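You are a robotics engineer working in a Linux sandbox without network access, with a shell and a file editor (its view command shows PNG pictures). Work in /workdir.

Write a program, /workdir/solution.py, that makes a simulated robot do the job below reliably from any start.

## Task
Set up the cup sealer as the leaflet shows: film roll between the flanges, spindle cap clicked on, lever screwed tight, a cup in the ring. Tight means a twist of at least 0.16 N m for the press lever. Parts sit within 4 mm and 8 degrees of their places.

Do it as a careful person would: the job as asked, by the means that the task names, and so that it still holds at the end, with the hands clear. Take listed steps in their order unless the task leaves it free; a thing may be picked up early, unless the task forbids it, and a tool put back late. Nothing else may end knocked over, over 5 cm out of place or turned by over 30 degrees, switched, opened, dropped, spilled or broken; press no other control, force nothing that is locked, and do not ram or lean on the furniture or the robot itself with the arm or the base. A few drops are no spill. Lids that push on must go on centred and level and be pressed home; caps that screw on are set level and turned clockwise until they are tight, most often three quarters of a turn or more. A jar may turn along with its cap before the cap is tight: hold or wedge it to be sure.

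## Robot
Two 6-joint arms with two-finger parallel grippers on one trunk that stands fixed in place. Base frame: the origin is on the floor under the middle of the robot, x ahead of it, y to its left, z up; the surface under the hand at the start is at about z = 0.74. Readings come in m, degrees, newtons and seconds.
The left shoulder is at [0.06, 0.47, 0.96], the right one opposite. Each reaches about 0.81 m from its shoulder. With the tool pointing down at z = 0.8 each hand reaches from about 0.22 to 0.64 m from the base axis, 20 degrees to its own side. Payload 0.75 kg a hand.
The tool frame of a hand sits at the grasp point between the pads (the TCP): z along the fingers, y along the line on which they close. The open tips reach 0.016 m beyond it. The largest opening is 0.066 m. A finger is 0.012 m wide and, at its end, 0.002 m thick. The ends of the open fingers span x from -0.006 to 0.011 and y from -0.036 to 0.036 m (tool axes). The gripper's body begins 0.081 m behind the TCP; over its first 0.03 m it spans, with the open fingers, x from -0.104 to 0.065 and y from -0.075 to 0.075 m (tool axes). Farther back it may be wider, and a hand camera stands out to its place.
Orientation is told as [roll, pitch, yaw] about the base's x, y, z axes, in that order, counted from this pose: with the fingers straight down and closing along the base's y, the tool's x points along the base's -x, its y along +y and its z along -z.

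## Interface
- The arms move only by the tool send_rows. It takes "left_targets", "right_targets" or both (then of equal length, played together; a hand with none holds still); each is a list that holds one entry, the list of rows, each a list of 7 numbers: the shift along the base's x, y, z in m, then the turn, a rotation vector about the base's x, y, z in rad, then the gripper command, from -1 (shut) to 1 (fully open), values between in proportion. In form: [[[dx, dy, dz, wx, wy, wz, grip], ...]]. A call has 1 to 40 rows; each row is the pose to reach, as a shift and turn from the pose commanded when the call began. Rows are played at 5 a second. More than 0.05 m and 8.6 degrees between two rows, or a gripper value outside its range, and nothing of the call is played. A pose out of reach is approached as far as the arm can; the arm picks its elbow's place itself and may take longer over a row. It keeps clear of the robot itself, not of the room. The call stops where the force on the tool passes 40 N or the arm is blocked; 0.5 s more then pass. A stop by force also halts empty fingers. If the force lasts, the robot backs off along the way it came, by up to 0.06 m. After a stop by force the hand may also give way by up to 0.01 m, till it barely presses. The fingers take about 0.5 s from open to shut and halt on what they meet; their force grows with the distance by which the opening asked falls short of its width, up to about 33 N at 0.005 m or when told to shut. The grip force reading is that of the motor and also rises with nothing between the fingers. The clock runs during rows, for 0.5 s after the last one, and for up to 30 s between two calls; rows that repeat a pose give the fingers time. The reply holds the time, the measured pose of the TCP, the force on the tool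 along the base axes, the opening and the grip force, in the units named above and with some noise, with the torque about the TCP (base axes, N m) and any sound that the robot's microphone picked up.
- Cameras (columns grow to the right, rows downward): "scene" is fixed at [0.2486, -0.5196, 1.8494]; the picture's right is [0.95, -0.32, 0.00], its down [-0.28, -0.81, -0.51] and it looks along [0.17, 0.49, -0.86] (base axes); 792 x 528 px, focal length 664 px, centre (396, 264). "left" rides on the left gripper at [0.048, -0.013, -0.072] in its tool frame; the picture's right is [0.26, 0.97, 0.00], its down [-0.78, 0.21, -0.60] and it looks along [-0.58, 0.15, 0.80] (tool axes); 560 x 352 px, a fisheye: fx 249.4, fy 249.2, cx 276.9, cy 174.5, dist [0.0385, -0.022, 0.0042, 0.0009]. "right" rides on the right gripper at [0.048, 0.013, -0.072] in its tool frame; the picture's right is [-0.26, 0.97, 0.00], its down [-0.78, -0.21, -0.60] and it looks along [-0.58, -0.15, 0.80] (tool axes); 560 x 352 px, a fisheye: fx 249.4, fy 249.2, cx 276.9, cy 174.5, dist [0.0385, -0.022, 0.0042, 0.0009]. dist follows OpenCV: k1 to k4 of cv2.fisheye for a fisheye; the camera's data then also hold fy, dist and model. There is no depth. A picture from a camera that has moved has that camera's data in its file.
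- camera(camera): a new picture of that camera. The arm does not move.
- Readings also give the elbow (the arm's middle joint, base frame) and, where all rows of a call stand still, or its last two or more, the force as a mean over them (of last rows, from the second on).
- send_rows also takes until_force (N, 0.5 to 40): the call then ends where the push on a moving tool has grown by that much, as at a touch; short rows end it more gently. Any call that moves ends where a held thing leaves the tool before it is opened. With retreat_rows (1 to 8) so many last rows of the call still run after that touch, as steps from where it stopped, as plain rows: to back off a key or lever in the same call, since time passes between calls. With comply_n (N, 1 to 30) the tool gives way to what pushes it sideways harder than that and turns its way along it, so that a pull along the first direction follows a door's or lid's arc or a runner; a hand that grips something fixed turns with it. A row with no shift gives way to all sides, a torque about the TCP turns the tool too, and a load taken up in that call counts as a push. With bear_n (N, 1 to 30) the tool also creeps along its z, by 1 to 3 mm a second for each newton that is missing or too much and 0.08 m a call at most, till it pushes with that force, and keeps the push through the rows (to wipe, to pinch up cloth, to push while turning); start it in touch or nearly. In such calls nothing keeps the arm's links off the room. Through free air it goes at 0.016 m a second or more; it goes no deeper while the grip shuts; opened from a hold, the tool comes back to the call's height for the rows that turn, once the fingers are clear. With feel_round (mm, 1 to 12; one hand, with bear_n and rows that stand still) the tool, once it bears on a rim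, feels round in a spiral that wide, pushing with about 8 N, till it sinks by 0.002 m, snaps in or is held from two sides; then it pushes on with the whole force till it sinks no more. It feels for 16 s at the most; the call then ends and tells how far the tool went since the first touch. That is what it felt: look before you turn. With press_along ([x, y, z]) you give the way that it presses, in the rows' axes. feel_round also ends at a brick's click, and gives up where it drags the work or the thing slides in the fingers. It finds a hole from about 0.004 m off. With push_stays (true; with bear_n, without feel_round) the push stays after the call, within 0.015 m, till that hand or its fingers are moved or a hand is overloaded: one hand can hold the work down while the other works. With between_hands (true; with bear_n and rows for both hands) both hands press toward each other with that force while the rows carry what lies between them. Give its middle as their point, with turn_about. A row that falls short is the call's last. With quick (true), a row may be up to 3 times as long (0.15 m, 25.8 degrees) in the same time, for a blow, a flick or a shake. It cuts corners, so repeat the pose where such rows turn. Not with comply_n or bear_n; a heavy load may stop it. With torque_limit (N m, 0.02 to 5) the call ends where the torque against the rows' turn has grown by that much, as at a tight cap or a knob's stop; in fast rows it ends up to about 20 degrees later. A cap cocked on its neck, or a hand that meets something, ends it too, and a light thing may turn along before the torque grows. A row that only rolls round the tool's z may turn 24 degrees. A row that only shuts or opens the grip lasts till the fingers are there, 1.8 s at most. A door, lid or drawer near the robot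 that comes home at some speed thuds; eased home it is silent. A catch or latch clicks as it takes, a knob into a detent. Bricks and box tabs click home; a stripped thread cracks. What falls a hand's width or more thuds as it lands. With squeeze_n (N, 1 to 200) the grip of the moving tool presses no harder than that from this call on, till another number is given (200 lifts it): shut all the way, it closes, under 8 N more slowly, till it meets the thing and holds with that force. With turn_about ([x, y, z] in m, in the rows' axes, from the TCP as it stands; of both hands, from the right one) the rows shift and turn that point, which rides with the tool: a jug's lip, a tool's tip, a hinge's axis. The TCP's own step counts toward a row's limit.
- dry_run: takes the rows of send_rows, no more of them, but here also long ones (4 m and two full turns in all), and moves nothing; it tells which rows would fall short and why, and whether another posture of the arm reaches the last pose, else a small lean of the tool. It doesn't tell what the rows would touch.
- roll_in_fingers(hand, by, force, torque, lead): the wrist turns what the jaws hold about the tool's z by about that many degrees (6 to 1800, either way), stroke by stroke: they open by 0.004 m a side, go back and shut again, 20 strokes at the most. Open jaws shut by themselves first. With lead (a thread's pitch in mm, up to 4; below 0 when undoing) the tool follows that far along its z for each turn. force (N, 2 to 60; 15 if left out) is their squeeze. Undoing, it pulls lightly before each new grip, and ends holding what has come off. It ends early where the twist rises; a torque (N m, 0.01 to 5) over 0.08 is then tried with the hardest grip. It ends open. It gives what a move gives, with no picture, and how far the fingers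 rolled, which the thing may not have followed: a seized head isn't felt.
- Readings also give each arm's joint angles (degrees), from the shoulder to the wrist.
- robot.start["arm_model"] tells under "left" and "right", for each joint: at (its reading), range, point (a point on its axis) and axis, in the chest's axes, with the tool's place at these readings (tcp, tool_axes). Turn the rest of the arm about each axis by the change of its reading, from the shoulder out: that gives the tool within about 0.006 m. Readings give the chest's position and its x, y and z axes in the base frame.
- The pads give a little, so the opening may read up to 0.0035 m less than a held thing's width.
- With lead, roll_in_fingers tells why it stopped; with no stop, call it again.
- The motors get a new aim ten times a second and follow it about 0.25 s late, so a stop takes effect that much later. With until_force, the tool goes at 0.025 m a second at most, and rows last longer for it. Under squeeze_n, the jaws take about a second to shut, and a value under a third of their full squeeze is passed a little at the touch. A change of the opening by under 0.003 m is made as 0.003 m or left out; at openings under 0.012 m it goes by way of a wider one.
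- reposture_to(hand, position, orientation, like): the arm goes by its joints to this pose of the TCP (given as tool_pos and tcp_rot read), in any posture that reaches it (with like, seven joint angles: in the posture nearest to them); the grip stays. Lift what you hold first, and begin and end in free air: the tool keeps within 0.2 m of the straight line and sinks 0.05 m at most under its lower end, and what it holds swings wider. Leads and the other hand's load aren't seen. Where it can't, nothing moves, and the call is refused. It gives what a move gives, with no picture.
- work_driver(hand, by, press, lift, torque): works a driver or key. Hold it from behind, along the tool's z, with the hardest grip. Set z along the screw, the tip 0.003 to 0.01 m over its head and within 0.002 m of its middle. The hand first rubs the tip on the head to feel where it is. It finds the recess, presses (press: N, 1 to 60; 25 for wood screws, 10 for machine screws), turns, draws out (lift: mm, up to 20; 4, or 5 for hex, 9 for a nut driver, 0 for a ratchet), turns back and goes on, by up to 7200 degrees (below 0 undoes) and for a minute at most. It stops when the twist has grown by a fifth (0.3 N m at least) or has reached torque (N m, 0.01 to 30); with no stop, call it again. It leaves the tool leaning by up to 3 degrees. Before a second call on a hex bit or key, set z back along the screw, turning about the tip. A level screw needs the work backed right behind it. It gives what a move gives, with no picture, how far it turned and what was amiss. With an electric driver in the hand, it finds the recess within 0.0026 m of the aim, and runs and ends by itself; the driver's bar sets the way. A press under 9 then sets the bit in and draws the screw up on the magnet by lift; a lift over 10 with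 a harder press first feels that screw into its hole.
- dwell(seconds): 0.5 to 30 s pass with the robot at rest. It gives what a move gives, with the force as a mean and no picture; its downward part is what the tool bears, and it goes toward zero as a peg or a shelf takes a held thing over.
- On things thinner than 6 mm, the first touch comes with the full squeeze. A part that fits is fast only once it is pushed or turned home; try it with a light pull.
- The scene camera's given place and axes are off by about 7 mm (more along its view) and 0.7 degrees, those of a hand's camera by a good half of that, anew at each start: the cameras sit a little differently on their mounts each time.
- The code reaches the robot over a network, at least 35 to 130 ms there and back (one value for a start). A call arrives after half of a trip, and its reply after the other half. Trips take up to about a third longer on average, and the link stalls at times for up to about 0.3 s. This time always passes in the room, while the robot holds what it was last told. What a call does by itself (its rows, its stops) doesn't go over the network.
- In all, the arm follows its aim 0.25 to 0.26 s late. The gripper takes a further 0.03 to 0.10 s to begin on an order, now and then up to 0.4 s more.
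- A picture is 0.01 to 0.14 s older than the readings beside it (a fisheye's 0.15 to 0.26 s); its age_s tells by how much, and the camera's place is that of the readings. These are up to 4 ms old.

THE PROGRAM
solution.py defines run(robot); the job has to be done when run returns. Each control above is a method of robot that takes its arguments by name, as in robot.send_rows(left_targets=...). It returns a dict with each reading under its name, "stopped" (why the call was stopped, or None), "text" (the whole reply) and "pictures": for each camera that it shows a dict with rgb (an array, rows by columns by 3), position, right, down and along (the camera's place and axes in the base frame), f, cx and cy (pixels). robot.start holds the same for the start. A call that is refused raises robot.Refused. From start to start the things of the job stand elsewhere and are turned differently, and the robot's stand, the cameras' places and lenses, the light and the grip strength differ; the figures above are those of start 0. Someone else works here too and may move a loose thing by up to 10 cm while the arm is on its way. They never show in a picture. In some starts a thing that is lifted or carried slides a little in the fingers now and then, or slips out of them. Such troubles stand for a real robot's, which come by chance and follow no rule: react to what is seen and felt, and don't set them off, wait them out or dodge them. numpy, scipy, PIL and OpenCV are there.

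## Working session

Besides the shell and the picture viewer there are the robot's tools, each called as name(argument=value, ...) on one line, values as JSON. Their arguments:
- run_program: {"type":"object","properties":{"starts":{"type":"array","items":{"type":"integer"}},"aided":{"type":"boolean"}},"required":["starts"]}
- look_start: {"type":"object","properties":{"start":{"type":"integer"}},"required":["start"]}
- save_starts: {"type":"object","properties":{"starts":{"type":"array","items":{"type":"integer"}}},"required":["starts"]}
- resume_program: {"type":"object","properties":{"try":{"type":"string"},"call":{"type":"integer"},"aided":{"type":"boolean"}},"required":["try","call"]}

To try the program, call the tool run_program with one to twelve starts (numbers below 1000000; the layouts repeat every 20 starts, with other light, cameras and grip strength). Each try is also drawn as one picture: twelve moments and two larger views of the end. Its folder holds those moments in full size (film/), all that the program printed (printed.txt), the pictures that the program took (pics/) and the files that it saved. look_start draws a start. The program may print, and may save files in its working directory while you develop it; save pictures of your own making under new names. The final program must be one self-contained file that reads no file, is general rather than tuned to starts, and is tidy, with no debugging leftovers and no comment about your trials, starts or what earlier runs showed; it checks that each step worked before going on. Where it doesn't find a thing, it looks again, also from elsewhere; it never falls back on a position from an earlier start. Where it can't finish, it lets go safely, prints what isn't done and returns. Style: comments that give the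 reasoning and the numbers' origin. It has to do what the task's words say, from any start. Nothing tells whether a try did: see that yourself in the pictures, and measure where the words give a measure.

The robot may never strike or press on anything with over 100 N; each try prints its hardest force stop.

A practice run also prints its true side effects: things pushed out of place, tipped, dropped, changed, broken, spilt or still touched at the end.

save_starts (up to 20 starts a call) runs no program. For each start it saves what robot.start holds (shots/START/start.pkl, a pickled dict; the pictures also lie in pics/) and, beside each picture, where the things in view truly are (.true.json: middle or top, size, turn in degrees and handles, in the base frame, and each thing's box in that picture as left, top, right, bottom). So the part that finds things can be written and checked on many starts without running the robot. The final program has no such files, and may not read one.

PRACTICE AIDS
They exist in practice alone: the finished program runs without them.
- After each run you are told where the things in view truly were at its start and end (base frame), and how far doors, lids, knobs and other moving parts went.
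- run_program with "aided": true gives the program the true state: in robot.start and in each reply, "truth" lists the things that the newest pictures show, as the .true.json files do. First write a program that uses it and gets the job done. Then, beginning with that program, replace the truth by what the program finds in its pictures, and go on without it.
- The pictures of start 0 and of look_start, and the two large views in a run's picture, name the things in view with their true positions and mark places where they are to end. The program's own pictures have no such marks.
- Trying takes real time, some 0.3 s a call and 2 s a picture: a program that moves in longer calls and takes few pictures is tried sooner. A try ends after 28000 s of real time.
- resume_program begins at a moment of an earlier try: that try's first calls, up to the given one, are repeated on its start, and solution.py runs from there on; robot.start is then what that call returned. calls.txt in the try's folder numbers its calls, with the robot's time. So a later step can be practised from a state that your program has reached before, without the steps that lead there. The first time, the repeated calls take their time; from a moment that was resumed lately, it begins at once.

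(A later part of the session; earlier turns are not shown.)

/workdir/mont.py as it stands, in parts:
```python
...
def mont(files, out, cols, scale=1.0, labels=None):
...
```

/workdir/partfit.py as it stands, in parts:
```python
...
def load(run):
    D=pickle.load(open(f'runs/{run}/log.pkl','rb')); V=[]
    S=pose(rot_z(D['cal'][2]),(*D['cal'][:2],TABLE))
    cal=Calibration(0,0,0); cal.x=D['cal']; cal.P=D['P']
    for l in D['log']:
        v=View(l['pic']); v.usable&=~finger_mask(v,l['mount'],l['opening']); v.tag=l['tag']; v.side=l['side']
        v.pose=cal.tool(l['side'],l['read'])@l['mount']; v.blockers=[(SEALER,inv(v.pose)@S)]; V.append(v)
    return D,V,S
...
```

```bash
cd /workdir && cat src/e_models.py src/f_room.py src/g_calibration.py
```

```text
# ---------------------------------------------------------------- the things, measured in pictures (mm)

TABLE = 0.74

# The sealer's frame: origin on the table under the middle of its base, x to its back, y to its left.
SPINDLE_X, SPINDLE_Z, SPINDLE_TIP, SPINDLE_ROOT, SPINDLE_R = 129.8, 312.6, -107.4, 79.2, 11.7
HOLE_X, TRAY_TOP = -112.9, 135.0
BOSS_X, BOSS_TOP = 43.5, 265.1
LOW_FORK, TOP_FORK = (-40.0, 157.4), (-4.4, 265.0)  # x and z of the floor of the slot
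RAIL_FRONT, RAIL_BACK = -159.6, -62.4


def sealer_shape():
    s = Shape(4.0).box((-174, 174), (-109.5, 109.5), (0, 12.5), "base")
    front, back, inner, outer, top, face, brow = -29.6, 162.8, 79.2, 84.3, 241.7, -14.3, 189.0
    s.box((face, back), (-outer, outer), (brow, top), edges=False)
    s.box((66, back), (-outer, outer), (12.5, top), edges=False)
    s.line((face, -inner, brow), (face, inner, brow), (face, inner, top), (face, -inner, top), (face, -inner, brow),
           tag="body").line((back, -outer, top), (back, outer, top), tag="body")
    for side in (-1, 1):
        ys = (side * inner, side * outer)
        s.circle((-160, side * 97.4, 13.5), 3.8, tag="base").circle((160, side * 97.4, 13.5), 3.8, tag="base")
        s.box((front, back), ys, (12.5, top), edges=False)
        s.line(*[(x, ys[1], z) for x, z in ((front, 12.5), (back, 12.5), (back, top), (front, top), (front, 12.5))],
               tag="body")
        s.line(*[(x, ys[0], z) for x, z in ((66, 12.5), (front, 12.5), (front, top), (face, top))], tag="body")
        s.box((-104.2, front), ys, (119.9, TRAY_TOP), "guide")
        for (x, floor), foot in ((LOW_FORK, TRAY_TOP), (TOP_FORK, top)):
            s.box((x - 10.2, x + 10.2), ys, (foot, floor), "fork")
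            for prong in (-1, 1):
                s.box((x + prong * 4.8, x + prong * 10.2), ys, (floor, floor + 15.2), "fork")
        s.box((RAIL_FRONT, RAIL_BACK), (side * 52.2, side * 55.2), (12.5, 17.8), "rail")
    s.box((RAIL_BACK, RAIL_BACK + 3), (-55.2, 55.2), (12.5, 17.8), "rail")
    s.box((101.2, 159.1), (inner, outer), (top, 341.3), "plate")
    s.tube((SPINDLE_TIP, SPINDLE_ROOT), SPINDLE_R, at=(SPINDLE_X, SPINDLE_Z), axis=1, tag="spindle")
    s.tube((top, BOSS_TOP), 13.5, at=(BOSS_X, 0), tag="boss").circle((BOSS_X, 0, BOSS_TOP), 5.3, tag="socket")
    s.box((-178.4, -24.6), (-78.8, 78.8), (128, TRAY_TOP), "tray", bore=(HOLE_X, 0, 51))
    return s.circle((HOLE_X, 0, TRAY_TOP), 51, tag="hole").circle((HOLE_X, 0, 128), 51, tag="hole")


SEALER = sealer_shape()


# The leaflet is an A3 sheet that leans back by 30 degrees; its frame's z runs up the sheet from the middle of its foot.
LEAFLET = Shape(8.0).box((0, 0.5), (-211, 211), (0, 298))
LEAFLET_LEAN = pose(rot_y(30 * DEG))

# The table and the robot's platform with the two arms' feet, in the base frame.
FURNITURE = (Shape().box((190, 1500), (-1500, 1500), (600, TABLE / MM), edges=False)
             .box((-250, 180), (-595, 595), (790, 838), edges=False))
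for _y in (-470, 470):
    FURNITURE.tube((838, 865), 105, at=(60, _y), rims=()).tube((865, 1010), 65, at=(60, _y), rims=())


def hand_balls(side, opening):
    """Balls (x, y, z, radius) that enclose the hand. All but those of the fingers include 4 mm to spare."""
    finger = np.array([(1, 1, 13, 2.5), (6, 1, 13, 2.5), (-2, 3.5, 5, 3.5), (8, 3.5, 5, 3.5), (-5, 6, -5, 4.7),
                       (9.5, 6, -5, 4.7), (-7.5, 9.5, -17, 7), (10.5, 9.5, -17, 7), (-10, 13.5, -33, 11),
                       (12, 13.5, -33, 11), (-12, 14.5, -50, 13), (18, 14.5, -50, 13), (-12, 14.5, -68, 13),
                       (14, 14.5, -68, 13)]) + (0, opening * 500, 0, 0)
    rail = [(x, y, -90, 18) for x in (-10, 6) for y in range(-63, 64, 21)]
    motor = [(0, -12, -117, 30), (0, 12, -117, 30), (0, 0, -150, 36), (0, 0, -200, 46)]
    cameras = [(-82, -6, -112, 29), (-82, 6, -112, 29), (-48, 0, -120, 29),
               (52, 13 * SENSE[side], -80, 18), (40, 13 * SENSE[side], -97, 18)]
    return np.r_[finger, finger * (1, -1, 1, 1), rail, motor, cameras] * MM


def finger_shape(opening):
    """The three straight edges by which each open finger stands out in its own hand's picture."""
    s = Shape(2.0)
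    for side in (-1, 1):
        s.line(*[(x, side * (y + opening * 500), z) for x, y, z in
                 ((16.9, 20.0, -27.1), (8.5, 0.3, 16.0), (-1.3, -0.2, 14.7), (-22.5, 5.6, -45.1))])
    return s


# Two convex bodies that enclose a finger (x, distance from the pad, z): its point and its root.
FINGER_BODIES = (
    ((8.5, 0, 16), (-1.5, -0.3, 15), (8.5, 1.5, 16), (-1.5, 1.5, 15), (22, 3, -36), (19, 24, -35), (-25, 6, -52),
     (-25, 24, -52)),
    tuple((x, y, z) for x, z in ((19, -33), (28, -38), (30.5, -45), (28, -52), (25, -80), (-25, -80), (-25, -52))
          for y in (4.5, 24.5)))


def finger_mask(view, mount, opening):
    mask = np.zeros(view.usable.shape, np.uint8)
    share = np.linspace(0, 1, 7)[:, None, None, None]
    for side in (-1, 1):
        for body in FINGER_BODIES:
            corners = (np.array(body) + (0, opening * 500, 0)) * (1, side, 1) * MM
            points = apply(inv(mount), (corners[:, None] * share + corners[None] * (1 - share)).reshape(-1, 3))
            pixels = view.project(points[points[:, 2] > 0])
            cv2.fillConvexPoly(mask, cv2.convexHull(np.rint(pixels).astype(np.int32)), 1)
    return cv2.dilate(mask, np.ones((7, 7), np.uint8)) > 0


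# ---------------------------------------------------------------- keeping clear

class Trouble(Exception):
    """A step that went wrong; the message says how."""


class Room:
    """What is known to stand where, and paths that keep clear of it."""

    def __init__(self):
        self.things = {"furniture": (FURNITURE, np.eye(4))}

    def gaps(self, side, Q, balls, ignore=()):
        """For each posture, the least distance between the things and the forearm or the balls that ride on the tool."""
        T, elbows = forward_many(side, np.atleast_2d(Q))
        wrists = T[:, :3, 3] - HAND * T[:, :3, 2]
        forearm = elbows[:, None] + (wrists - elbows)[:, None] * np.linspace(0.25, 0.85, 5)[:, None]
        centres = np.concatenate([balls[:, :3] @ T[:, :3, :3].transpose(0, 2, 1) + T[:, None, :3, 3], forearm], axis=1)
        radii = np.r_[balls[:, 3], [0.04] * 5]
        return (self.distance(centres.reshape(-1, 3), ignore).reshape(len(T), -1) - radii).min(1)

    def distance(self, points, ignore=()):
        """The distance of points from the things, as far as it is under 0.08 m."""
        nearest = np.full(len(points), 0.08)
        for name, (shape, T) in self.things.items():
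            if name not in ignore:
                local = apply(inv(T), points)
                k = np.flatnonzero(np.maximum(shape.bounds[0] - local, local - shape.bounds[1]).max(1) < nearest.clip(0))
                if len(k):
                    nearest[k] = np.minimum(nearest[k], shape.distance(local[k]))
        return nearest

    def hidden(self, eye, points, ignore=()):
        hidden = np.zeros(len(points), bool)
        for name, (shape, T) in self.things.items():
            if name not in ignore:
                hidden |= shape.hides(apply(inv(T), eye), apply(inv(T), points))
        return hidden

    def route(self, side, start, goal, balls, margin=0.025):
        """Postures from start to goal, joined by straight lines in joint space that keep the margin.

        Near an end that is itself closer to something, the path only has to draw away from it."""
        ends = np.array([start, goal])
        end_gaps, end_tools = self.gaps(side, ends, balls), forward_many(side, ends)[0][:, :3, 3]

        def free(a, b):
            Q = np.linspace(a, b, int(effort(b - a) / 0.015) + 3)
            away = np.linalg.norm(forward_many(side, Q)[0][:, None, :3, 3] - end_tools, axis=2)
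            return bool(np.all(self.gaps(side, Q, balls) > np.minimum(margin, (end_gaps - 0.002 + 0.2 * away).min(1))))

        if free(start, goal):
            return ends
        lots = np.random.default_rng(1)
        vias = (start + (goal - start) * lots.choice([0, 0.25, 0.5, 0.75, 1], (400, 1))
                + lots.normal((0, -0.5, 0, 0, 0, 0), 1, (400, 6)) * lots.uniform(0.05, 0.6, (400, 1)))
        vias = vias[(slack(vias) > 0) & (self.gaps(side, vias, balls) > margin)]
        firsts, lasts = [], []
        for via in sorted(vias, key=lambda v: effort(v - start) + effort(goal - v))[:120]:
            first, last = free(start, via), free(via, goal)
            if first and last:
                return np.array([start, via, goal])
            firsts += [via] * first
            lasts += [via] * last
        for a in firsts[:12]:
            for b in lasts[:12]:
                if free(a, b):
                    return np.array([start, a, b, goal])
        raise Trouble("no free path for the %s arm" % side)


def effort(change):
    """Roughly how far, in m, the hand travels for a change of posture."""
    return np.linalg.norm(change * (0.6, 0.6, 0.45, 0.2, 0.25, 0.15), axis=-1)


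# ---------------------------------------------------------------- where the hands truly are

class Calibration:
    """A Kalman filter for the sealer's place and for each arm's errors, fed by every hand picture of the sealer.

    The readings of an arm are off by a constant angle at each joint and by a bend that grows with gravity's
    moment. A small offset of the hand takes up what the fit of the camera to the fingers leaves over."""

    ARM_DOUBT = np.r_[np.array([0.6, 0.6, 0.6, 2.2, 2.2, 2.2]) * DEG,  # joint offsets
                      np.array([0.01, 0.06, 0.1, 0.4, 0.4, 0.4]) * DEG,  # bend per N m
                      [0.4 * DEG] * 3, [1 * MM] * 3]  # the hand's offset
    LEFT_OVER = np.array([0.15 * DEG] * 3 + [0.7 * MM] * 3)  # what this model misses in a single picture
    PLACE = {"left": slice(3, 21), "right": slice(21, 39)}

    def __init__(self, x, y, yaw):
        self.x = np.r_[x, y, yaw, np.zeros(36)]
        self.P = np.diag(np.r_[20 * MM, 20 * MM, 1.5 * DEG, self.ARM_DOUBT, self.ARM_DOUBT] ** 2)

    def sealer(self, x=None):
        x = self.x if x is None else x
        return pose(rot_z(x[2]), (x[0], x[1], TABLE))

    def errors(self, side, q, x=None):
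        """True joint angles less read ones."""
        own = (self.x if x is None else x)[self.PLACE[side]]
        return own[:6] + own[6:12] * moments(side, q)

    def hand(self, side, x=None):
        return twist((self.x if x is None else x)[self.PLACE[side]][12:])

    def tool(self, side, q, x=None):
        return forward(side, q + self.errors(side, q, x)) @ self.hand(side, x)

    def _expect(self, side, q, mount, x):
        """The sealer's pose in the camera's frame, and its derivatives by the state."""
        def seen(x):
            return inv(self.tool(side, q, x) @ mount) @ self.sealer(x)

        M = seen(x)
        J, back = np.zeros((6, len(x))), inv(M)
        for i in [0, 1, 2, *range(len(x))[self.PLACE[side]]]:
            J[:, i] = _small_twist(seen(x + 1e-6 * np.eye(len(x))[i]) @ back) / 1e-6
        return M, J

    def learn(self, side, q, mount, view):
        """Fit the sealer in a picture and learn from it. Returns the fit, or None if too little of it was found."""
        M, J = self._expect(side, q, mount, self.x)
        C = J @ self.P @ J.T + np.diag(self.LEFT_OVER ** 2)
        spread = np.linalg.cholesky(C)
        fit = track(view, SEALER, np.eye(4), spread, M)
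        if fit.support < 40 or fit.share < 0.4 or norm(fit.x) > 7:
            return None
        # The picture's own evidence, with the prior taken out again, as information about a twist of the fitted pose.
        whiten = np.linalg.inv(spread)
        information, pull = whiten.T @ (fit.information - np.eye(6)) @ whiten, whiten.T @ fit.x
        soften = np.linalg.inv(np.eye(6) + information * self.LEFT_OVER ** 2)
        information, pull = soften @ information, soften @ pull
        x, prior = self.x, np.linalg.inv(self.P)
        for _ in range(3):
            M, J = self._expect(side, q, mount, x)
            total = prior + J.T @ information @ J
            x = x + np.linalg.solve(total, J.T @ (information @ untwist(fit.pose @ inv(M)) + pull) - prior @ (x - self.x))
        self.x, self.P = x, np.linalg.inv(total)
        return fit


def fit_mount(side, view, opening):
    """The camera's pose in the frame of the open fingers; the task gives its doubt as 4 mm and 0.4 degrees."""
    spread = np.diag([0.4 * DEG] * 3 + [3 * MM, 3 * MM, 4.5 * MM])
    fit = track(view, finger_shape(opening), np.eye(4), spread, inv(MOUNT[side]))
    return inv(fit.pose), fit.share
```

```bash
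cd /workdir && cat src/h_hand.py src/i_scene.py src/exp5.py
```

```text
# ---------------------------------------------------------------- moving a hand

OPEN = 0.066


class Friction:
    """How far each joint's command must lead for the joint to move: a sag, plus a dead band in the way it goes.

    Per joint, a Kalman filter learns (sag, sag per N m of gravity, dead band) from where each move ends."""

    def __init__(self):
        self.x = np.array([[0, -0.6, 0, 0, 0, 0], [0, -0.06, -0.1, -0.1, -0.1, 0],
                           [0.16, 0.8, 0.44, 0.15, 0.29, 0.24]]).T * DEG
        doubt = np.array([[0.1, 0.3, 0.2, 0.15, 0.15, 0.15], [0.001, 0.04, 0.05, 0.2, 0.2, 0.2],
                          [0.05, 0.15, 0.1, 0.06, 0.08, 0.08]]).T * DEG
        self.P = doubt[:, :, None] ** 2 * np.eye(3)

    def lead(self, moment, way):
        return self.x[:, 0] + self.x[:, 1] * moment + self.x[:, 2] * way

    def doubt(self, angles):
        self.P[:, 0, 0] += np.square(angles)

    def learn(self, moment, way, lead):
        miss = lead - self.lead(moment, way)
        for j in np.flatnonzero(np.abs(way) > 0.99):
            h = np.array([1, moment[j], way[j]])
            # Friction differs by about 0.1 degrees from move to move; a miss far beyond that is more likely a touch.
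            total = h @ self.P[j] @ h + (0.1 * DEG) ** 2
            total *= max(1.0, abs(miss[j]) / (3 * math.sqrt(total)))
            gain = self.P[j] @ h / total
            self.x[j] += gain * miss[j]
            self.P[j] -= np.outer(gain, gain) * total


class Hand:
    """One arm. Poses are the true ones of the fingers; postures are true joint angles unless named as read."""

    def __init__(self, robot, side, room, calibration):
        self.robot, self.side, self.room, self.calibration = robot, side, room, calibration
        self.friction = Friction()
        self.mount = MOUNT[side]
        self.grip = OPEN  # the opening asked for
        self.held = None  # the part in the fingers
        self.command = None  # the pose last commanded, to which rows are relative
        self.note(robot.start)

    # -- readings

    def note(self, reply):
        side = self.side
        self.reply = reply
        self.opening = reply[side + "_opening"]
        self.force = np.array(reply[side + "_ft_force"], float)
        turn = Rotation.from_euler("xyz", reply[side + "_tcp_rot"], degrees=True).as_matrix() @ DOWN
        self.read = np.radians(reply[side + "_joint angles"])[[0, 1, 3, 4, 5, 6]]
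        self._sharpen(pose(turn, reply[side + "_tool_pos"]), 0.05 * DEG, 0.035 * DEG)

    def _sharpen(self, T, turn_doubt, joint_doubt):
        """Joint angles come rounded to 0.1 degrees, or 1 mm at the hand; a read pose gives them more finely."""
        F = forward(self.side, self.read)
        weights = 1 / np.array([turn_doubt] * 3 + [0.1 * MM] * 3)
        J = jacobian(self.side, self.read, F[:3, 3]) * weights[:, None]
        miss = np.r_[rot_vector(T[:3, :3] @ F[:3, :3].T), T[:3, 3] - F[:3, 3]] * weights
        self.read = self.read + np.linalg.solve(J.T @ J + np.eye(6) / joint_doubt ** 2, J.T @ miss)

    @property
    def q(self):
        return self.read + self.calibration.errors(self.side, self.read)

    @property
    def tool(self):
        return self.calibration.tool(self.side, self.read)

    def posture(self, T):
        return inverse(self.side, T @ inv(self.calibration.hand(self.side)))

    def balls(self, opening=None):
        balls = hand_balls(self.side, self.opening if opening is None else opening)
        if self.held is None:
            return balls
        own = self.held.shape.balls
        return np.r_[balls, np.c_[apply(self.held.in_hand, own[:, :3]), own[:, 3]]]

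    def look(self):
        """A picture with its true pose; view.sealer is the sealer's pose as this very picture has it."""
        view = View(self.robot.camera(camera=self.side)["pictures"][self.side])
        self._sharpen(view.given @ inv(MOUNT[self.side]), 0.02 * DEG, 0.1 * DEG)
        return self.study(view)

    def study(self, view):
        view.usable &= ~finger_mask(view, self.mount, self.opening)

        def settle_view():
            view.pose = self.tool @ self.mount
            view.blockers = [(shape, inv(view.pose) @ T) for shape, T in self.room.things.values()]
            if self.held is not None:
                view.blockers.append((self.held.shape, inv(self.mount) @ self.held.in_hand))

        settle_view()
        view.fit = self.calibration.learn(self.side, self.read, self.mount, view)
        self.room.things["sealer"] = (SEALER, self.calibration.sealer())
        settle_view()
        view.sealer = self.calibration.sealer() if view.fit is None else view.pose @ view.fit.pose
        return view

    # -- motion

    def reposture(self, q):
        """Go by the robot's own joint move, which also makes the commanded pose known."""
        T = forward(self.side, q)
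        angles = Rotation.from_matrix(T[:3, :3] @ DOWN).as_euler("xyz", degrees=True)
        self.note(self.robot.reposture_to(hand=self.side, position=T[:3, 3].tolist(), orientation=angles.tolist(),
                                          like=np.insert(np.degrees(q), 2, 0).tolist()))
        self.command = T

    def send(self, commands, **options):
        """Play commanded postures as rows, with more rows put in where a step is near the limit of 0.05 m or 8.6 degrees."""
        poses, last = [], self.command
        for T in forward_many(self.side, np.array(commands))[0]:
            distance, angle = apart(last, T)
            count = int(max(distance / 0.047, angle / (8 * DEG))) + 1
            poses += [between(last, T, (k + 1) / count) for k in range(count)]
            last = T
        for first in range(0, len(poses), 40):
            batch = poses[first:first + 40]
            rows = [[*(T[:3, 3] - self.command[:3, 3]).tolist(), *rot_vector(T[:3, :3] @ self.command[:3, :3].T).tolist(),
                     min(1.0, self.grip / OPEN * 2 - 1)] for T in batch]
            self.note(self.robot.send_rows(**{self.side + "_targets": [rows]}, **options))
            self.command = batch[-1]
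            if self.reply["stopped"]:
                return self.reply["stopped"]
        return None

    def follow(self, path, touching=False, **options):
        """Follow postures, one a row, leading each joint by its friction; at the end the lead is taken back."""
        errors = np.array([self.calibration.errors(self.side, q) for q in path])
        path = np.array(path) - errors
        # Under 0.01 degrees a row, a joint's creep inside its dead band keeps up with less than the full lead.
        ways = np.clip(np.diff(np.r_[[self.read], path], axis=0) / (0.01 * DEG), -1, 1)
        commands = [q + self.friction.lead(moments(self.side, q), way) for q, way in zip(path, ways)]
        moment = moments(self.side, path[-1])
        self.friction.doubt(0.02 * DEG + 0.15 * DEG * min(1.0, effort(path[-1] - self.read) / 0.3))
        stopped = self.send(commands + [commands[-1]] * 2 + [path[-1] + self.friction.lead(moment, 0)], **options)
        if stopped:
            raise Trouble("the %s arm was stopped: %s" % (self.side, stopped))
        if not touching:
            self.friction.learn(moment, ways[-1], commands[-1] - self.read)

    def travel(self, goal, speed=0.16):
        """Go to a posture by a path that keeps clear of everything known."""
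        corners = self.room.route(self.side, self.q, goal, self.balls())
        self.follow([a + (b - a) * share for a, b in zip(corners, corners[1:])
                     for share in eased(max(effort(b - a), 0.35 * np.abs(b - a).max()) / speed)])

    def line(self, T, speed=0.06, start=None, touching=False, **options):
        """Go to a pose in a straight line, from where the hand is or from start."""
        start = self.tool if start is None else start
        distance, angle = apart(start, T)
        path = [self.posture(between(start, T, share)) for share in eased(max(distance, 0.15 * angle) / speed)]
        if any(q is None or slack(q) < -6 * DEG for q in path):
            raise Trouble("a straight move of the %s hand leaves its reach" % self.side)
        self.follow(path, touching, **options)

    def settle(self, T, point=(0, 0, 0), tolerance=1.0 * MM, along=None, tries=6):
        """Bring a point of the tool frame to where pose T has it, by the readings; errors along a given axis count little.

        A joint lands about 0.1 degrees off its aim, so the last millimetre is left to as few joints as will do."""
        goal = apply(T, point)
        weights = np.eye(6) * ([0.03] * 3 + [1] * 3)  # a degree weighs like half a millimetre
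        if along is not None:
            weights[3:, 3:] -= 0.8 * np.outer(along, along)
        for attempt in range(tries + 1):
            tool, q = self.tool, self.q
            miss = weights @ np.r_[rot_vector(T[:3, :3] @ tool[:3, :3].T), goal - apply(tool, point)]
            if norm(miss) < tolerance or attempt == tries:
                break
            J = weights @ jacobian(self.side, q, apply(tool, point))
            options = []
            for use in grid(*[(False, True)] * 6)[1:]:
                step = np.zeros(6)
                step[use] = np.linalg.solve(J[:, use].T @ J[:, use] + 1e-5 * np.eye(use.sum()), J[:, use].T @ miss)
                options.append((norm(miss - J @ step) ** 2 + np.square(J[:, use] * 0.09 * DEG).sum(), step))
            step = min(options, key=lambda option: option[0])[1]
            self.follow([q + step * share for share in eased(effort(step) / 0.03)])
        return norm(miss)

    def set_grip(self, opening, rows=3, **options):
        """Move the fingers only, with the arm's command in the middle of its dead bands, so that it pushes nowhere."""
        self.grip = opening
        self.send([self.read + self.friction.lead(moments(self.side, self.read), 0)] * rows, **options)


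def eased(seconds):
    """The shares of a move, one for each row of 0.2 s, starting and ending gently."""
    count = max(1, math.ceil(seconds / 0.2))
    speeds = np.minimum(np.minimum(np.arange(count + min(count - 1, 2)), np.arange(count + min(count - 1, 2))[::-1]) + 1, 3)
    return np.cumsum(speeds) / speeds.sum()


def viewpoints(hand, target, ways, distances, pixel_way=(0, -0.15, 1)):
    """Postures from which the hand's camera sees a point, unhindered, above the fingertips; the nearest first."""
    found = []
    centring = pose(rot(swing(unit(pixel_way), EZ))) @ inv(hand.mount)
    for rank, way in enumerate(ways):
        for distance in distances:
            eye = target - unit(way) * distance
            if hand.room.things["sealer"][0].hides(*[apply(inv(hand.calibration.sealer()), p) for p in (eye, [target])])[0]:
                continue
            for roll in np.arange(0, 360, 15) * DEG:
                q = hand.posture(frame(way, np.array([0.3, 1, 0.1]), eye) @ pose(rot_z(roll)) @ centring)
                if q is not None and slack(q) > 3 * DEG:
                    found.append((effort(q - hand.q) + 0.15 * rank + 0.1 * abs(q[3]), q))
    Q = np.array([q for _, q in sorted(found, key=lambda item: item[0])]).reshape(-1, 6)
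    return Q[hand.room.gaps(hand.side, Q, hand.balls()) > 0.025] if len(Q) else Q


# ---------------------------------------------------------------- finding the sealer

def on_table(x, y, yaw):
    return pose(rot_z(yaw), (x, y, TABLE))


def scan_scene(view, shape, rest, middle, spans, step, blur):
    """The place on the table (x, y, yaw) within these spans at which the scene picture bears out a large shape best."""
    back = inv(view.pose)
    places = grid(np.arange(-spans[0], spans[0], step), np.arange(-spans[1], spans[1], step), [0])
    moves, found = shifts(places @ back[:3, :3].T), []
    for yaw in np.arange(-spans[2], spans[2], 2.5 * DEG):
        scores = edge_scores(view, shape, back @ on_table(*middle, yaw) @ rest, moves, blur)
        found.append((scores.max(), *(places[scores.argmax(), :2] + middle), yaw))
    return np.array(max(found)[1:])


def find_sealer(view):
    """The sealer's place from the scene picture, and the share of its edges that was found. Corrects view.pose.

    It has to stand where both arms reach it, facing the robot."""
    place = scan_scene(view, SEALER, np.eye(4), (0.47, 0.05), (0.12, 0.18, 25 * DEG), 0.006, 2)
    doubt = np.array([0.01, 0.01, 0.05] + [0.4 * DEG] * 3 + [0.005, 0.005, 0.01])
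    fit = Fit([(view, SEALER, lambda z: inv(view.given @ twist((z * doubt)[3:])) @ on_table(*(place + (z * doubt)[:3])))],
              np.zeros(9), (5, 3, 2, 2))
    view.pose = view.given @ twist((fit.x * doubt)[3:])
    return place + (fit.x * doubt)[:3], fit.share


def find_leaflet(view):
    return on_table(*scan_scene(view, LEAFLET, LEAFLET_LEAN, (0.7, -0.28), (0.15, 0.24, 30 * DEG), 0.008, 3)) @ LEAFLET_LEAN


import pickle, time
CLOSE = True
def run(robot):
    log=[]; truth={}
    def note(rep):
        for t in rep.get('truth') or []:
            truth[(t['name'],tuple(t['centre']))]=t
    note(robot.start)
    V=View(robot.start['pictures']['scene']); place,share=find_sealer(V); room=Room(); cal=Calibration(*place)
    room.things['sealer']=(SEALER,cal.sealer()); room.things['leaflet']=(LEAFLET,find_leaflet(V))
    hands=[Hand(robot,s,room,cal) for s in ('right','left')]
    for h in hands:
        v=View(robot.start['pictures'][h.side]); h.mount,sh=fit_mount(h.side,v,h.opening); h.study(v)
    park={s:inverse(s,pose(DOWN,(0.28,SHOULDER[s][1],1.15))) for s in SENSE}
    for h in hands: h.reposture(park[h.side])
    def shot(h,tag):
        rep=robot.camera(camera=h.side); note(rep); v=View(rep['pictures'][h.side])
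        h._sharpen(v.given @ inv(MOUNT[h.side]), 0.02 * DEG, 0.1 * DEG); before=h.tool
        h.study(v); f=v.fit
        d=untwist(inv(before@h.mount)@cal.sealer()@inv(f.pose)) if f else np.zeros(6)
        print(tag,h.side,(h.q/DEG).round(0),'none' if f is None else '%.2f %3d %.1f'%(f.share,f.support,norm(f.x)),(d[:3]/DEG).round(2),(d[3:]/MM).round(1))
        log.append(dict(tag=tag,side=h.side,pic=rep['pictures'][h.side],pose=v.pose,sealer=v.sealer,read=h.read.copy(),opening=h.opening,mount=h.mount))
    def go(h,Q,tag):
        for q in Q[:3]:
            try:
                h.travel(q); print('   miss',((h.q-q)/DEG).round(2)); shot(h,tag); return
            except Trouble as e: print(e)
        print('no view',tag)
    room.things['clutter']=(Shape().box((200,900),(-700,800),(740,850),edges=False),np.eye(4))
    room.things['clutter2']=(Shape().box((400,620),(400,600),(740,950),edges=False),np.eye(4))
    clutter={k:room.things[k] for k in('clutter','clutter2')}
    _study=Hand.study
    def study(self,view):
        saved={k:room.things.pop(k) for k in list(room.things) if k.startswith('clutter')}
        out=_study(self,view); room.things.update(saved); return out
    Hand.study=study
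    for h in hands:
        s=-SENSE[h.side]; S=cal.sealer(); used=[]
        for tg,way,dist in (((-.03,0,.18),(.5,-s*.6,-.6),.33),((.05,0,.24),(.2,-s*.5,-.8),.25),((-.06,0,.15),(.3,-s*.9,-.3),.3)):
            Q=viewpoints(h,apply(S,tg),[way],[dist])
            if used and len(Q): Q=Q[np.argsort([-min(norm(q-u) for u in used) for q in Q])]
            go(h,Q,'cal'); used.append(h.q)
        y0=S[1,3]
        for x,y in (((.35,-.2),(.52,-.24),(.42,-.42)) if h.side=='right' else ((.34,.22),(.52,.24),(.68,.22),(.55,.44),(.35,.42))):
            go(h,viewpoints(h,np.array([x,y0+y,TABLE]),[(0,0,-1),(.25,0,-1),(.5,0,-1)],[.33]),'survey')
        if CLOSE:
            del room.things['clutter'],room.things['clutter2']
            for i,t in enumerate(truth.values()):
                r=max(t['size'])*500; room.things['clutter%d'%(i+5)]=(Shape().tube((740,t['foot_top_z'][1]*1000),r if t['foot_top_z'][1]<.9 else 40),shift((*t['centre'][:2],0)))
            for t in list(truth.values()):
                if (t['centre'][1]>y0)!=(h.side=='left') or 'rest' in t['name'] or 'leaf' in t['name']: continue
                c=np.array(t['centre']); out=unit((c-SHOULDER[h.side])*(1,1,0)); sd=np.cross(EZ,out)
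                for way in (out*.3-EZ,out*1.2+sd*.8-EZ,out*.8-sd*1.2-EZ):
                    go(h,viewpoints(h,c,[way,way-EZ],[.17,.2] if max(t['size'])>.05 else [.15]),t['name'])
            for k in list(room.things):
                if k.startswith('clutter'): del room.things[k]
            h.line(shift((0,0,.08))@h.tool)
        h.travel(park[h.side]); room.things.update(clutter)
        print('friction',(h.friction.x/DEG).T.round(2))
    sc=robot.camera(camera='scene'); note(sc)
    print(cal.x[:3],(cal.x[3:9]/DEG).round(2),(cal.x[9:15]/DEG).round(2),(cal.x[21:27]/DEG).round(2),(cal.x[27:33]/DEG).round(2))
    pickle.dump(dict(log=log,truth=list(truth.values()),cal=cal.x,P=cal.P,scene=sc['pictures']['scene'],leaflet=room.things['leaflet'][1]),open('log.pkl','wb'))
```

```bash
cd /workdir && cat src/head.py dev.py partfit.py modelfit.py mont.py; ls runs tmp shots/0 start0/pics
```

```text
import functools
import math

import cv2
import numpy as np
from scipy.spatial import cKDTree
from scipy.spatial.transform import Rotation

# dev helpers: loads src modules into this namespace
import pickle,json,sys,os,time,glob
for f in ['head']+sorted(os.path.basename(p)[:-3] for p in glob.glob('/workdir/src/[a-z]_*.py')):
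    exec(compile(open(f'/workdir/src/{f}.py').read(),f'/workdir/src/{f}.py','exec'))
from PIL import Image, ImageDraw
from mont import mont
np.set_printoptions(precision=4,suppress=True,linewidth=170)
def overlay(view,items,scale=2,crop=None,flip=True):
    im=cv2.resize(view.rgb,None,fx=scale,fy=scale,interpolation=cv2.INTER_CUBIC).copy()
    cols=[(0,255,0),(255,0,255),(0,255,255),(255,255,0),(255,60,60),(80,120,255)]
    allp=[]
    for i,(shape,M) in enumerate(items):
        o=view.outline(shape,M); allp.append(o.pixels)
        for p in o.pixels:
            q=(p+.5)*scale-.5
            cv2.circle(im,(int(q[0]*16),int(q[1]*16)),12,cols[i%6],-1,cv2.LINE_AA,4)
    I=Image.fromarray(im)
    if crop=='auto':
        p=np.concatenate(allp)
        if len(p): c=(p.min(0)+p.max(0))/2; w=max((p.max(0)-p.min(0)).max()/2+12,30); crop=(c[0]-w,c[1]-w,c[0]+w,c[1]+w)
        else: crop=None
    if crop is not None: I=I.crop([int(c*scale) for c in crop])
    return I.rotate(180) if flip and view.dist is not None else I
from dev import *
def load(run):
    D=pickle.load(open(f'runs/{run}/log.pkl','rb')); V=[]
    S=pose(rot_z(D['cal'][2]),(*D['cal'][:2],TABLE))
    cal=Calibration(0,0,0); cal.x=D['cal']; cal.P=D['P']
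    for l in D['log']:
        v=View(l['pic']); v.usable&=~finger_mask(v,l['mount'],l['opening']); v.tag=l['tag']; v.side=l['side']
        v.pose=cal.tool(l['side'],l['read'])@l['mount']; v.blockers=[(SEALER,inv(v.pose)@S)]; V.append(v)
    return D,V,S
def fit_part(build,P,views,T,fixed=(),reaches=(7,5,4,3,2,2),sig=3.0,tsig=(.02,.02,.02,.004,.004,.004)):
    names=[n for n in P if n not in fixed]; P=dict(P); P0=dict(P); T0=T.copy(); N=[np.eye(4) for v in views]
    for reach in reaches:
        S=build(P); Sp=[build({**P,n:P[n]+1e-4}) for n in names]; k0=len(names); n=k0+6+6*len(views); data=[]
        for vi,v in enumerate(views):
            M=N[vi]@inv(v.pose)@T; o=v.outline(S,M)
            if len(o.points)<5: continue
            o.search(reach+1); eye=inv(M)[:3,3]; J=np.zeros((len(o.points),k0+12))
            for k,s in enumerate(Sp):
                pts=s.edges(eye)[0]
                if len(pts)==len(S.edges(eye)[0]): J[:,k]=((v.project(apply(M,pts[o.index]))-o.pixels)*o.normals).sum(1)/1e-4
            for k in range(6): J[:,k0+k]=o.moved(M@twist(1e-6*np.eye(6)[k]))/1e-6; J[:,k0+6+k]=o.moved(twist(1e-6*np.eye(6)[k])@M)/1e-6
            data.append((vi,o,J,np.r_[np.arange(k0+6),k0+6+6*vi+np.arange(6)]))
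        x=np.zeros(n); pw=1/np.r_[[sig]*k0,tsig,np.tile([.12*DEG]*3+[.5*MM]*3,len(views))]**2
        x0=np.r_[[P0[m]-P[m] for m in names],untwist(inv(T)@T0),np.concatenate([-untwist(a) for a in N])]
        for sg in np.maximum(np.array([.6,.5,.4,.4])*reach,.8):
            H=np.diag(pw);g=pw*(x0-x)
            for vi,o,J,ix in data:
                gap,sure=o.match(J@x[ix],sg); w=o.weights*o.trust*sure/1.0**2
                H[np.ix_(ix,ix)]+=J.T@(J*w[:,None]); g[ix]+=J.T@(w*gap)
            x+=np.linalg.solve(H,g)
        for k,m in enumerate(names): P[m]+=x[k]
        T=T@twist(x[k0:k0+6]); N=[twist(x[k0+6+6*i:][:6])@a for i,a in enumerate(N)]
    sd=np.sqrt(np.diag(np.linalg.inv(H)))
    print(' '.join(f'{m}={P[m]:.1f}({sd[k]:.1f})' for k,m in enumerate(names)),'| at',(T[:3,3]*1000).round(1),T[:3,2].round(3))
    print('   share',[round(float((o.match(J@x[ix],1)[1]*o.weights).sum()/o.weights.sum()),2) for vi,o,J,ix in data])
    return [overlay(v,[(build(P),a@inv(v.pose)@T)],4,'auto').resize((330,330),Image.LANCZOS) for v,a in zip(views,N)]
def lying(c,yaw,pitch=0): return frame((math.cos(yaw*DEG),math.sin(yaw*DEG),math.tan(pitch*DEG)),EZ,c)
from dev import *
import scipy.sparse as sp
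def finger_mask(side):
    fn=f'/workdir/tmp/fmask_{side}.npy'
    if not os.path.exists(fn):
        A=np.array([pickle.load(open(f'/workdir/shots/{s}/start.pkl','rb'))['pictures'][side]['rgb'].max(2) for s in range(20)])
        m=(np.percentile(A,75,axis=0)<75).astype(np.uint8); m[:100]=0
        np.save(fn,m)
    return cv2.dilate(np.load(fn),np.ones((13,13),np.uint8))>0
def fit_model(build,P,views,Ms,free=None,reaches=(5,4,3,2,2),sig=5.0,prior=None,fixed_pose=False):
    """build(P)->Shape ; Ms list of object->camera (refined per view)"""
    names=free or list(P); P=dict(P); P0=dict(P); Ms=[M.copy() for M in Ms]; M0=[M.copy() for M in Ms]
    for reach in reaches:
        S=build(P); cnt=[]; 
        class Rec(Shape): pass
        Sp=[]
        for n in names:
            Q=dict(P);Q[n]+=1e-4; Sp.append(build(Q))
        npar=len(names); N=npar+6*len(views)
        data=[]
        for vi,(v,M) in enumerate(zip(views,Ms)):
            o=v.outline(S,M)
            if len(o.points)<5: continue
            o.search(reach+1); eye=inv(M)[:3,3]
            J=np.zeros((len(o.points),npar+6))
            for k,s in enumerate(Sp):
                pts=s.edges(eye)[0]
                if len(pts)!=len(S.edges(eye)[0]): continue
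                J[:,k]=((v.project(apply(M,pts[o.index]))-o.pixels)*o.normals).sum(1)/1e-4
            for k in range(6): J[:,npar+k]=o.moved(M@twist(1e-6*np.eye(6)[k]))/1e-6
            data.append((vi,o,J,np.r_[np.arange(npar),npar+6*vi+np.arange(6)]))
        x=np.zeros(N)
        pw=np.r_[[1/(prior or {}).get(n,sig)**2 for n in names],np.tile([1/.05**2]*3+[1/.01**2]*3,len(views))*(1e6 if fixed_pose else 1)]
        x0=np.r_[[P0[n]-P[n] for n in names],np.concatenate([untwist(inv(a)@b) for a,b in zip(Ms,M0)])]
        for sg in np.maximum(np.array([.6,.5,.4,.4])*reach,.8):
            H=np.diag(pw);g=pw*(x0-x)
            for vi,o,J,ix in data:
                gap,sure=o.match(J@x[ix],sg); w=o.weights*o.trust*sure/1.5**2
                H[np.ix_(ix,ix)]+=J.T@(J*w[:,None]); g[ix]+=J.T@(w*gap)
            x+=np.linalg.solve(H,g)
        for k,n in enumerate(names): P[n]+=x[k]
        for vi in range(len(views)): Ms[vi]=Ms[vi]@twist(x[npar+6*vi:][:6])
    sd=np.sqrt(np.diag(np.linalg.inv(H)))
    print(' '.join(f'{n}={P[n]:.1f}({sd[k]:.1f})' for k,n in enumerate(names)))
    print('share',[round(float((o.match(J@x[ix],1)[1]*o.weights).sum()/o.weights.sum()),2) for vi,o,J,ix in data])
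    return P,Ms
import sys
from PIL import Image, ImageDraw
def mont(files, out, cols, scale=1.0, labels=None):
    ims=[Image.open(f).convert('RGB') if isinstance(f,str) else f for f in files]
    w=int(max(i.width for i in ims)*scale); h=int(max(i.height for i in ims)*scale)
    rows=(len(ims)+cols-1)//cols
    M=Image.new('RGB',(w*cols,h*rows))
    for k,i in enumerate(ims):
        i=i.resize((int(i.width*scale),int(i.height*scale)),Image.LANCZOS)
        ImageDraw.Draw(i).text((3,3),str(labels[k] if labels else k),fill=(255,255,0))
        M.paste(i,(k%cols*w,k//cols*h))
    M.save(out)
if __name__=='__main__':
    mont(sys.argv[4:],sys.argv[1],int(sys.argv[2]),float(sys.argv[3]),[f.split('/')[-1] for f in sys.argv[4:]])
runs:
002_start1
003_start0
004_start0
005_start0
006_start0
006_start1
007_start8

shots/0:
pics
start.pkl

start0/pics:
000_left.json
000_left.png
000_right.json
000_right.png
000_scene.json
000_scene.png

tmp:
a.png
b.png
ba0.pkl
c.png
finger.pkl
fmask_left.npy
fmask_right.npy
m1.png
m2.png
scene.pkl
sf.pkl
sf2.pkl
truth.pkl
```

View /workdir/start0/pics/000_scene.png

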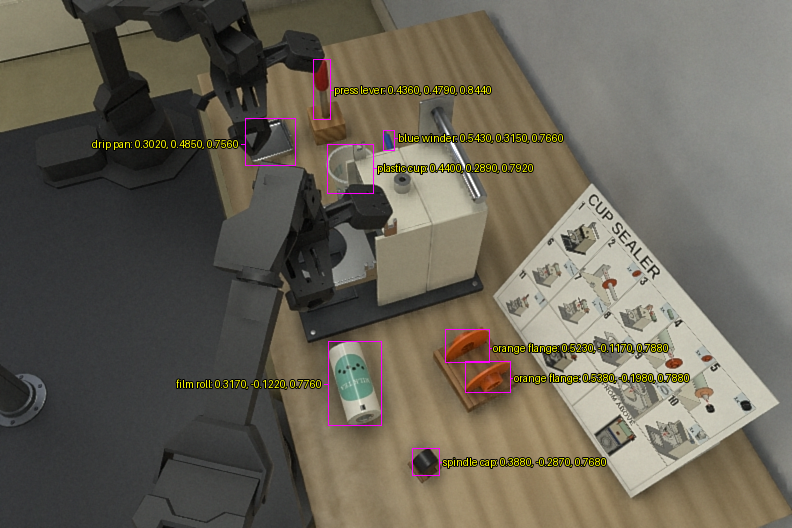

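```bash
cd /workdir && cat > t.py <<'E'
from partfit import *
D,V,S=load('007_start8')
for i,v in enumerate(V): print(i,v.tag,end='; ')
print()
for t in D['truth']: print({k:t[k] for k in t if k not in('box',)})
mont([Image.fromarray(v.rgb).rotate(180) for v in V[5:17]],'tmp/a.png',3,1.0,list(range(5,17)))
E
python3 t.py
```

```text
0 cal; 1 cal; 2 survey; 3 survey; 4 survey; 5 orange flange; 6 orange flange; 7 orange flange; 8 orange flange; 9 orange flange; 10 orange flange; 11 film roll; 12 film roll; 13 film roll; 14 spindle cap; 15 spindle cap; 16 spindle cap; 17 cal; 18 cal; 19 survey; 20 survey; 21 survey; 22 survey; 23 survey; 24 steel roller; 25 steel roller; 26 steel roller; 27 blue winder; 28 blue winder; 29 drip pan; 30 drip pan; 31 drip pan; 32 cup ring; 33 cup ring; 34 cup ring; 35 plastic cup; 36 plastic cup; 37 plastic cup; 38 press lever; 39 press lever; 40 press lever; 41 lever block; 42 lever block; 43 lever block; 
{'name': 'orange flange', 'centre': [0.525, -0.235, 0.788], 'size': [0.088, 0.088, 0.02], 'yaw': 105.0, 'tilt': 92, 'foot_top_z': [0.743, 0.832]}
{'name': 'orange flange', 'centre': [0.547, -0.314, 0.788], 'size': [0.088, 0.088, 0.02], 'yaw': 105.0, 'tilt': 92, 'foot_top_z': [0.743, 0.832]}
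{'name': 'film roll', 'centre': [0.377, -0.178, 0.776], 'size': [0.057, 0.057, 0.13], 'yaw': 155.0, 'tilt': 90, 'foot_top_z': [0.747, 0.805]}
{'name': 'steel roller', 'centre': [0.674, 0.198, 0.766], 'size': [0.016, 0.016, 0.182], 'yaw': 104.0, 'tilt': 90, 'foot_top_z': [0.758, 0.774]}
{'name': 'blue winder', 'centre': [0.568, 0.255, 0.766], 'size': [0.03, 0.03, 0.2], 'yaw': 95.0, 'tilt': 90, 'foot_top_z': [0.751, 0.781]}
{'name': 'drip pan', 'centre': [0.365, 0.356, 0.756], 'size': [0.1, 0.099, 0.032], 'yaw': -47.0, 'tilt': 0, 'foot_top_z': [0.74, 0.772]}
{'name': 'cup ring', 'centre': [0.337, 0.186, 0.75], 'size': [0.112, 0.112, 0.02], 'yaw': -92.0, 'tilt': 0, 'foot_top_z': [0.74, 0.76]}
{'name': 'plastic cup', 'centre': [0.466, 0.208, 0.792], 'size': [0.096, 0.096, 0.105], 'yaw': -93.0, 'tilt': 0, 'foot_top_z': [0.74, 0.845]}
{'name': 'spindle cap', 'centre': [0.56, -0.443, 0.768], 'size': [0.038, 0.038, 0.027], 'yaw': -71.0, 'tilt': 89, 'foot_top_z': [0.748, 0.787]}
{'name': 'press lever', 'centre': [0.576, 0.487, 0.753], 'size': [0.03, 0.03, 0.2], 'yaw': -44.0, 'tilt': 87, 'foot_top_z': [0.732, 0.774]}
{'name': 'roll rest', 'centre': [0.377, -0.177, 0.746], 'size': [0.1, 0.056, 0.012], 'yaw': -111.0, 'tilt': 0, 'foot_top_z': [0.74, 0.752]}
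{'name': 'flange rest', 'centre': [0.536, -0.275, 0.753], 'size': [0.12, 0.104, 0.027], 'yaw': -75.0, 'tilt': 0, 'foot_top_z': [0.74, 0.767]}
{'name': 'lever block', 'centre': [0.49, 0.38, 0.765], 'size': [0.07, 0.07, 0.05], 'yaw': -90.0, 'tilt': 0, 'foot_top_z': [0.74, 0.79]}
{'name': 'leaflet', 'centre': [0.747, -0.344, 0.873], 'size': [0.42, 0.193, 0.265], 'yaw': -99.0, 'tilt': 0, 'foot_top_z': [0.74, 1.005]}
{'name': 'cap rest', 'centre': [0.559, -0.443, 0.746], 'size': [0.04, 0.044, 0.012], 'yaw': -71.0, 'tilt': 0, 'foot_top_z': [0.74, 0.752]}
{'name': 'winder rest', 'centre': [0.568, 0.259, 0.75], 'size': [0.09, 0.034, 0.02], 'yaw': -85.0, 'tilt': 0, 'foot_top_z': [0.74, 0.76]}
{'name': 'roller rest', 'centre': [0.674, 0.198, 0.75], 'size': [0.09, 0.034, 0.02], 'yaw': -100.0, 'tilt': 0, 'foot_top_z': [0.74, 0.76]}
```

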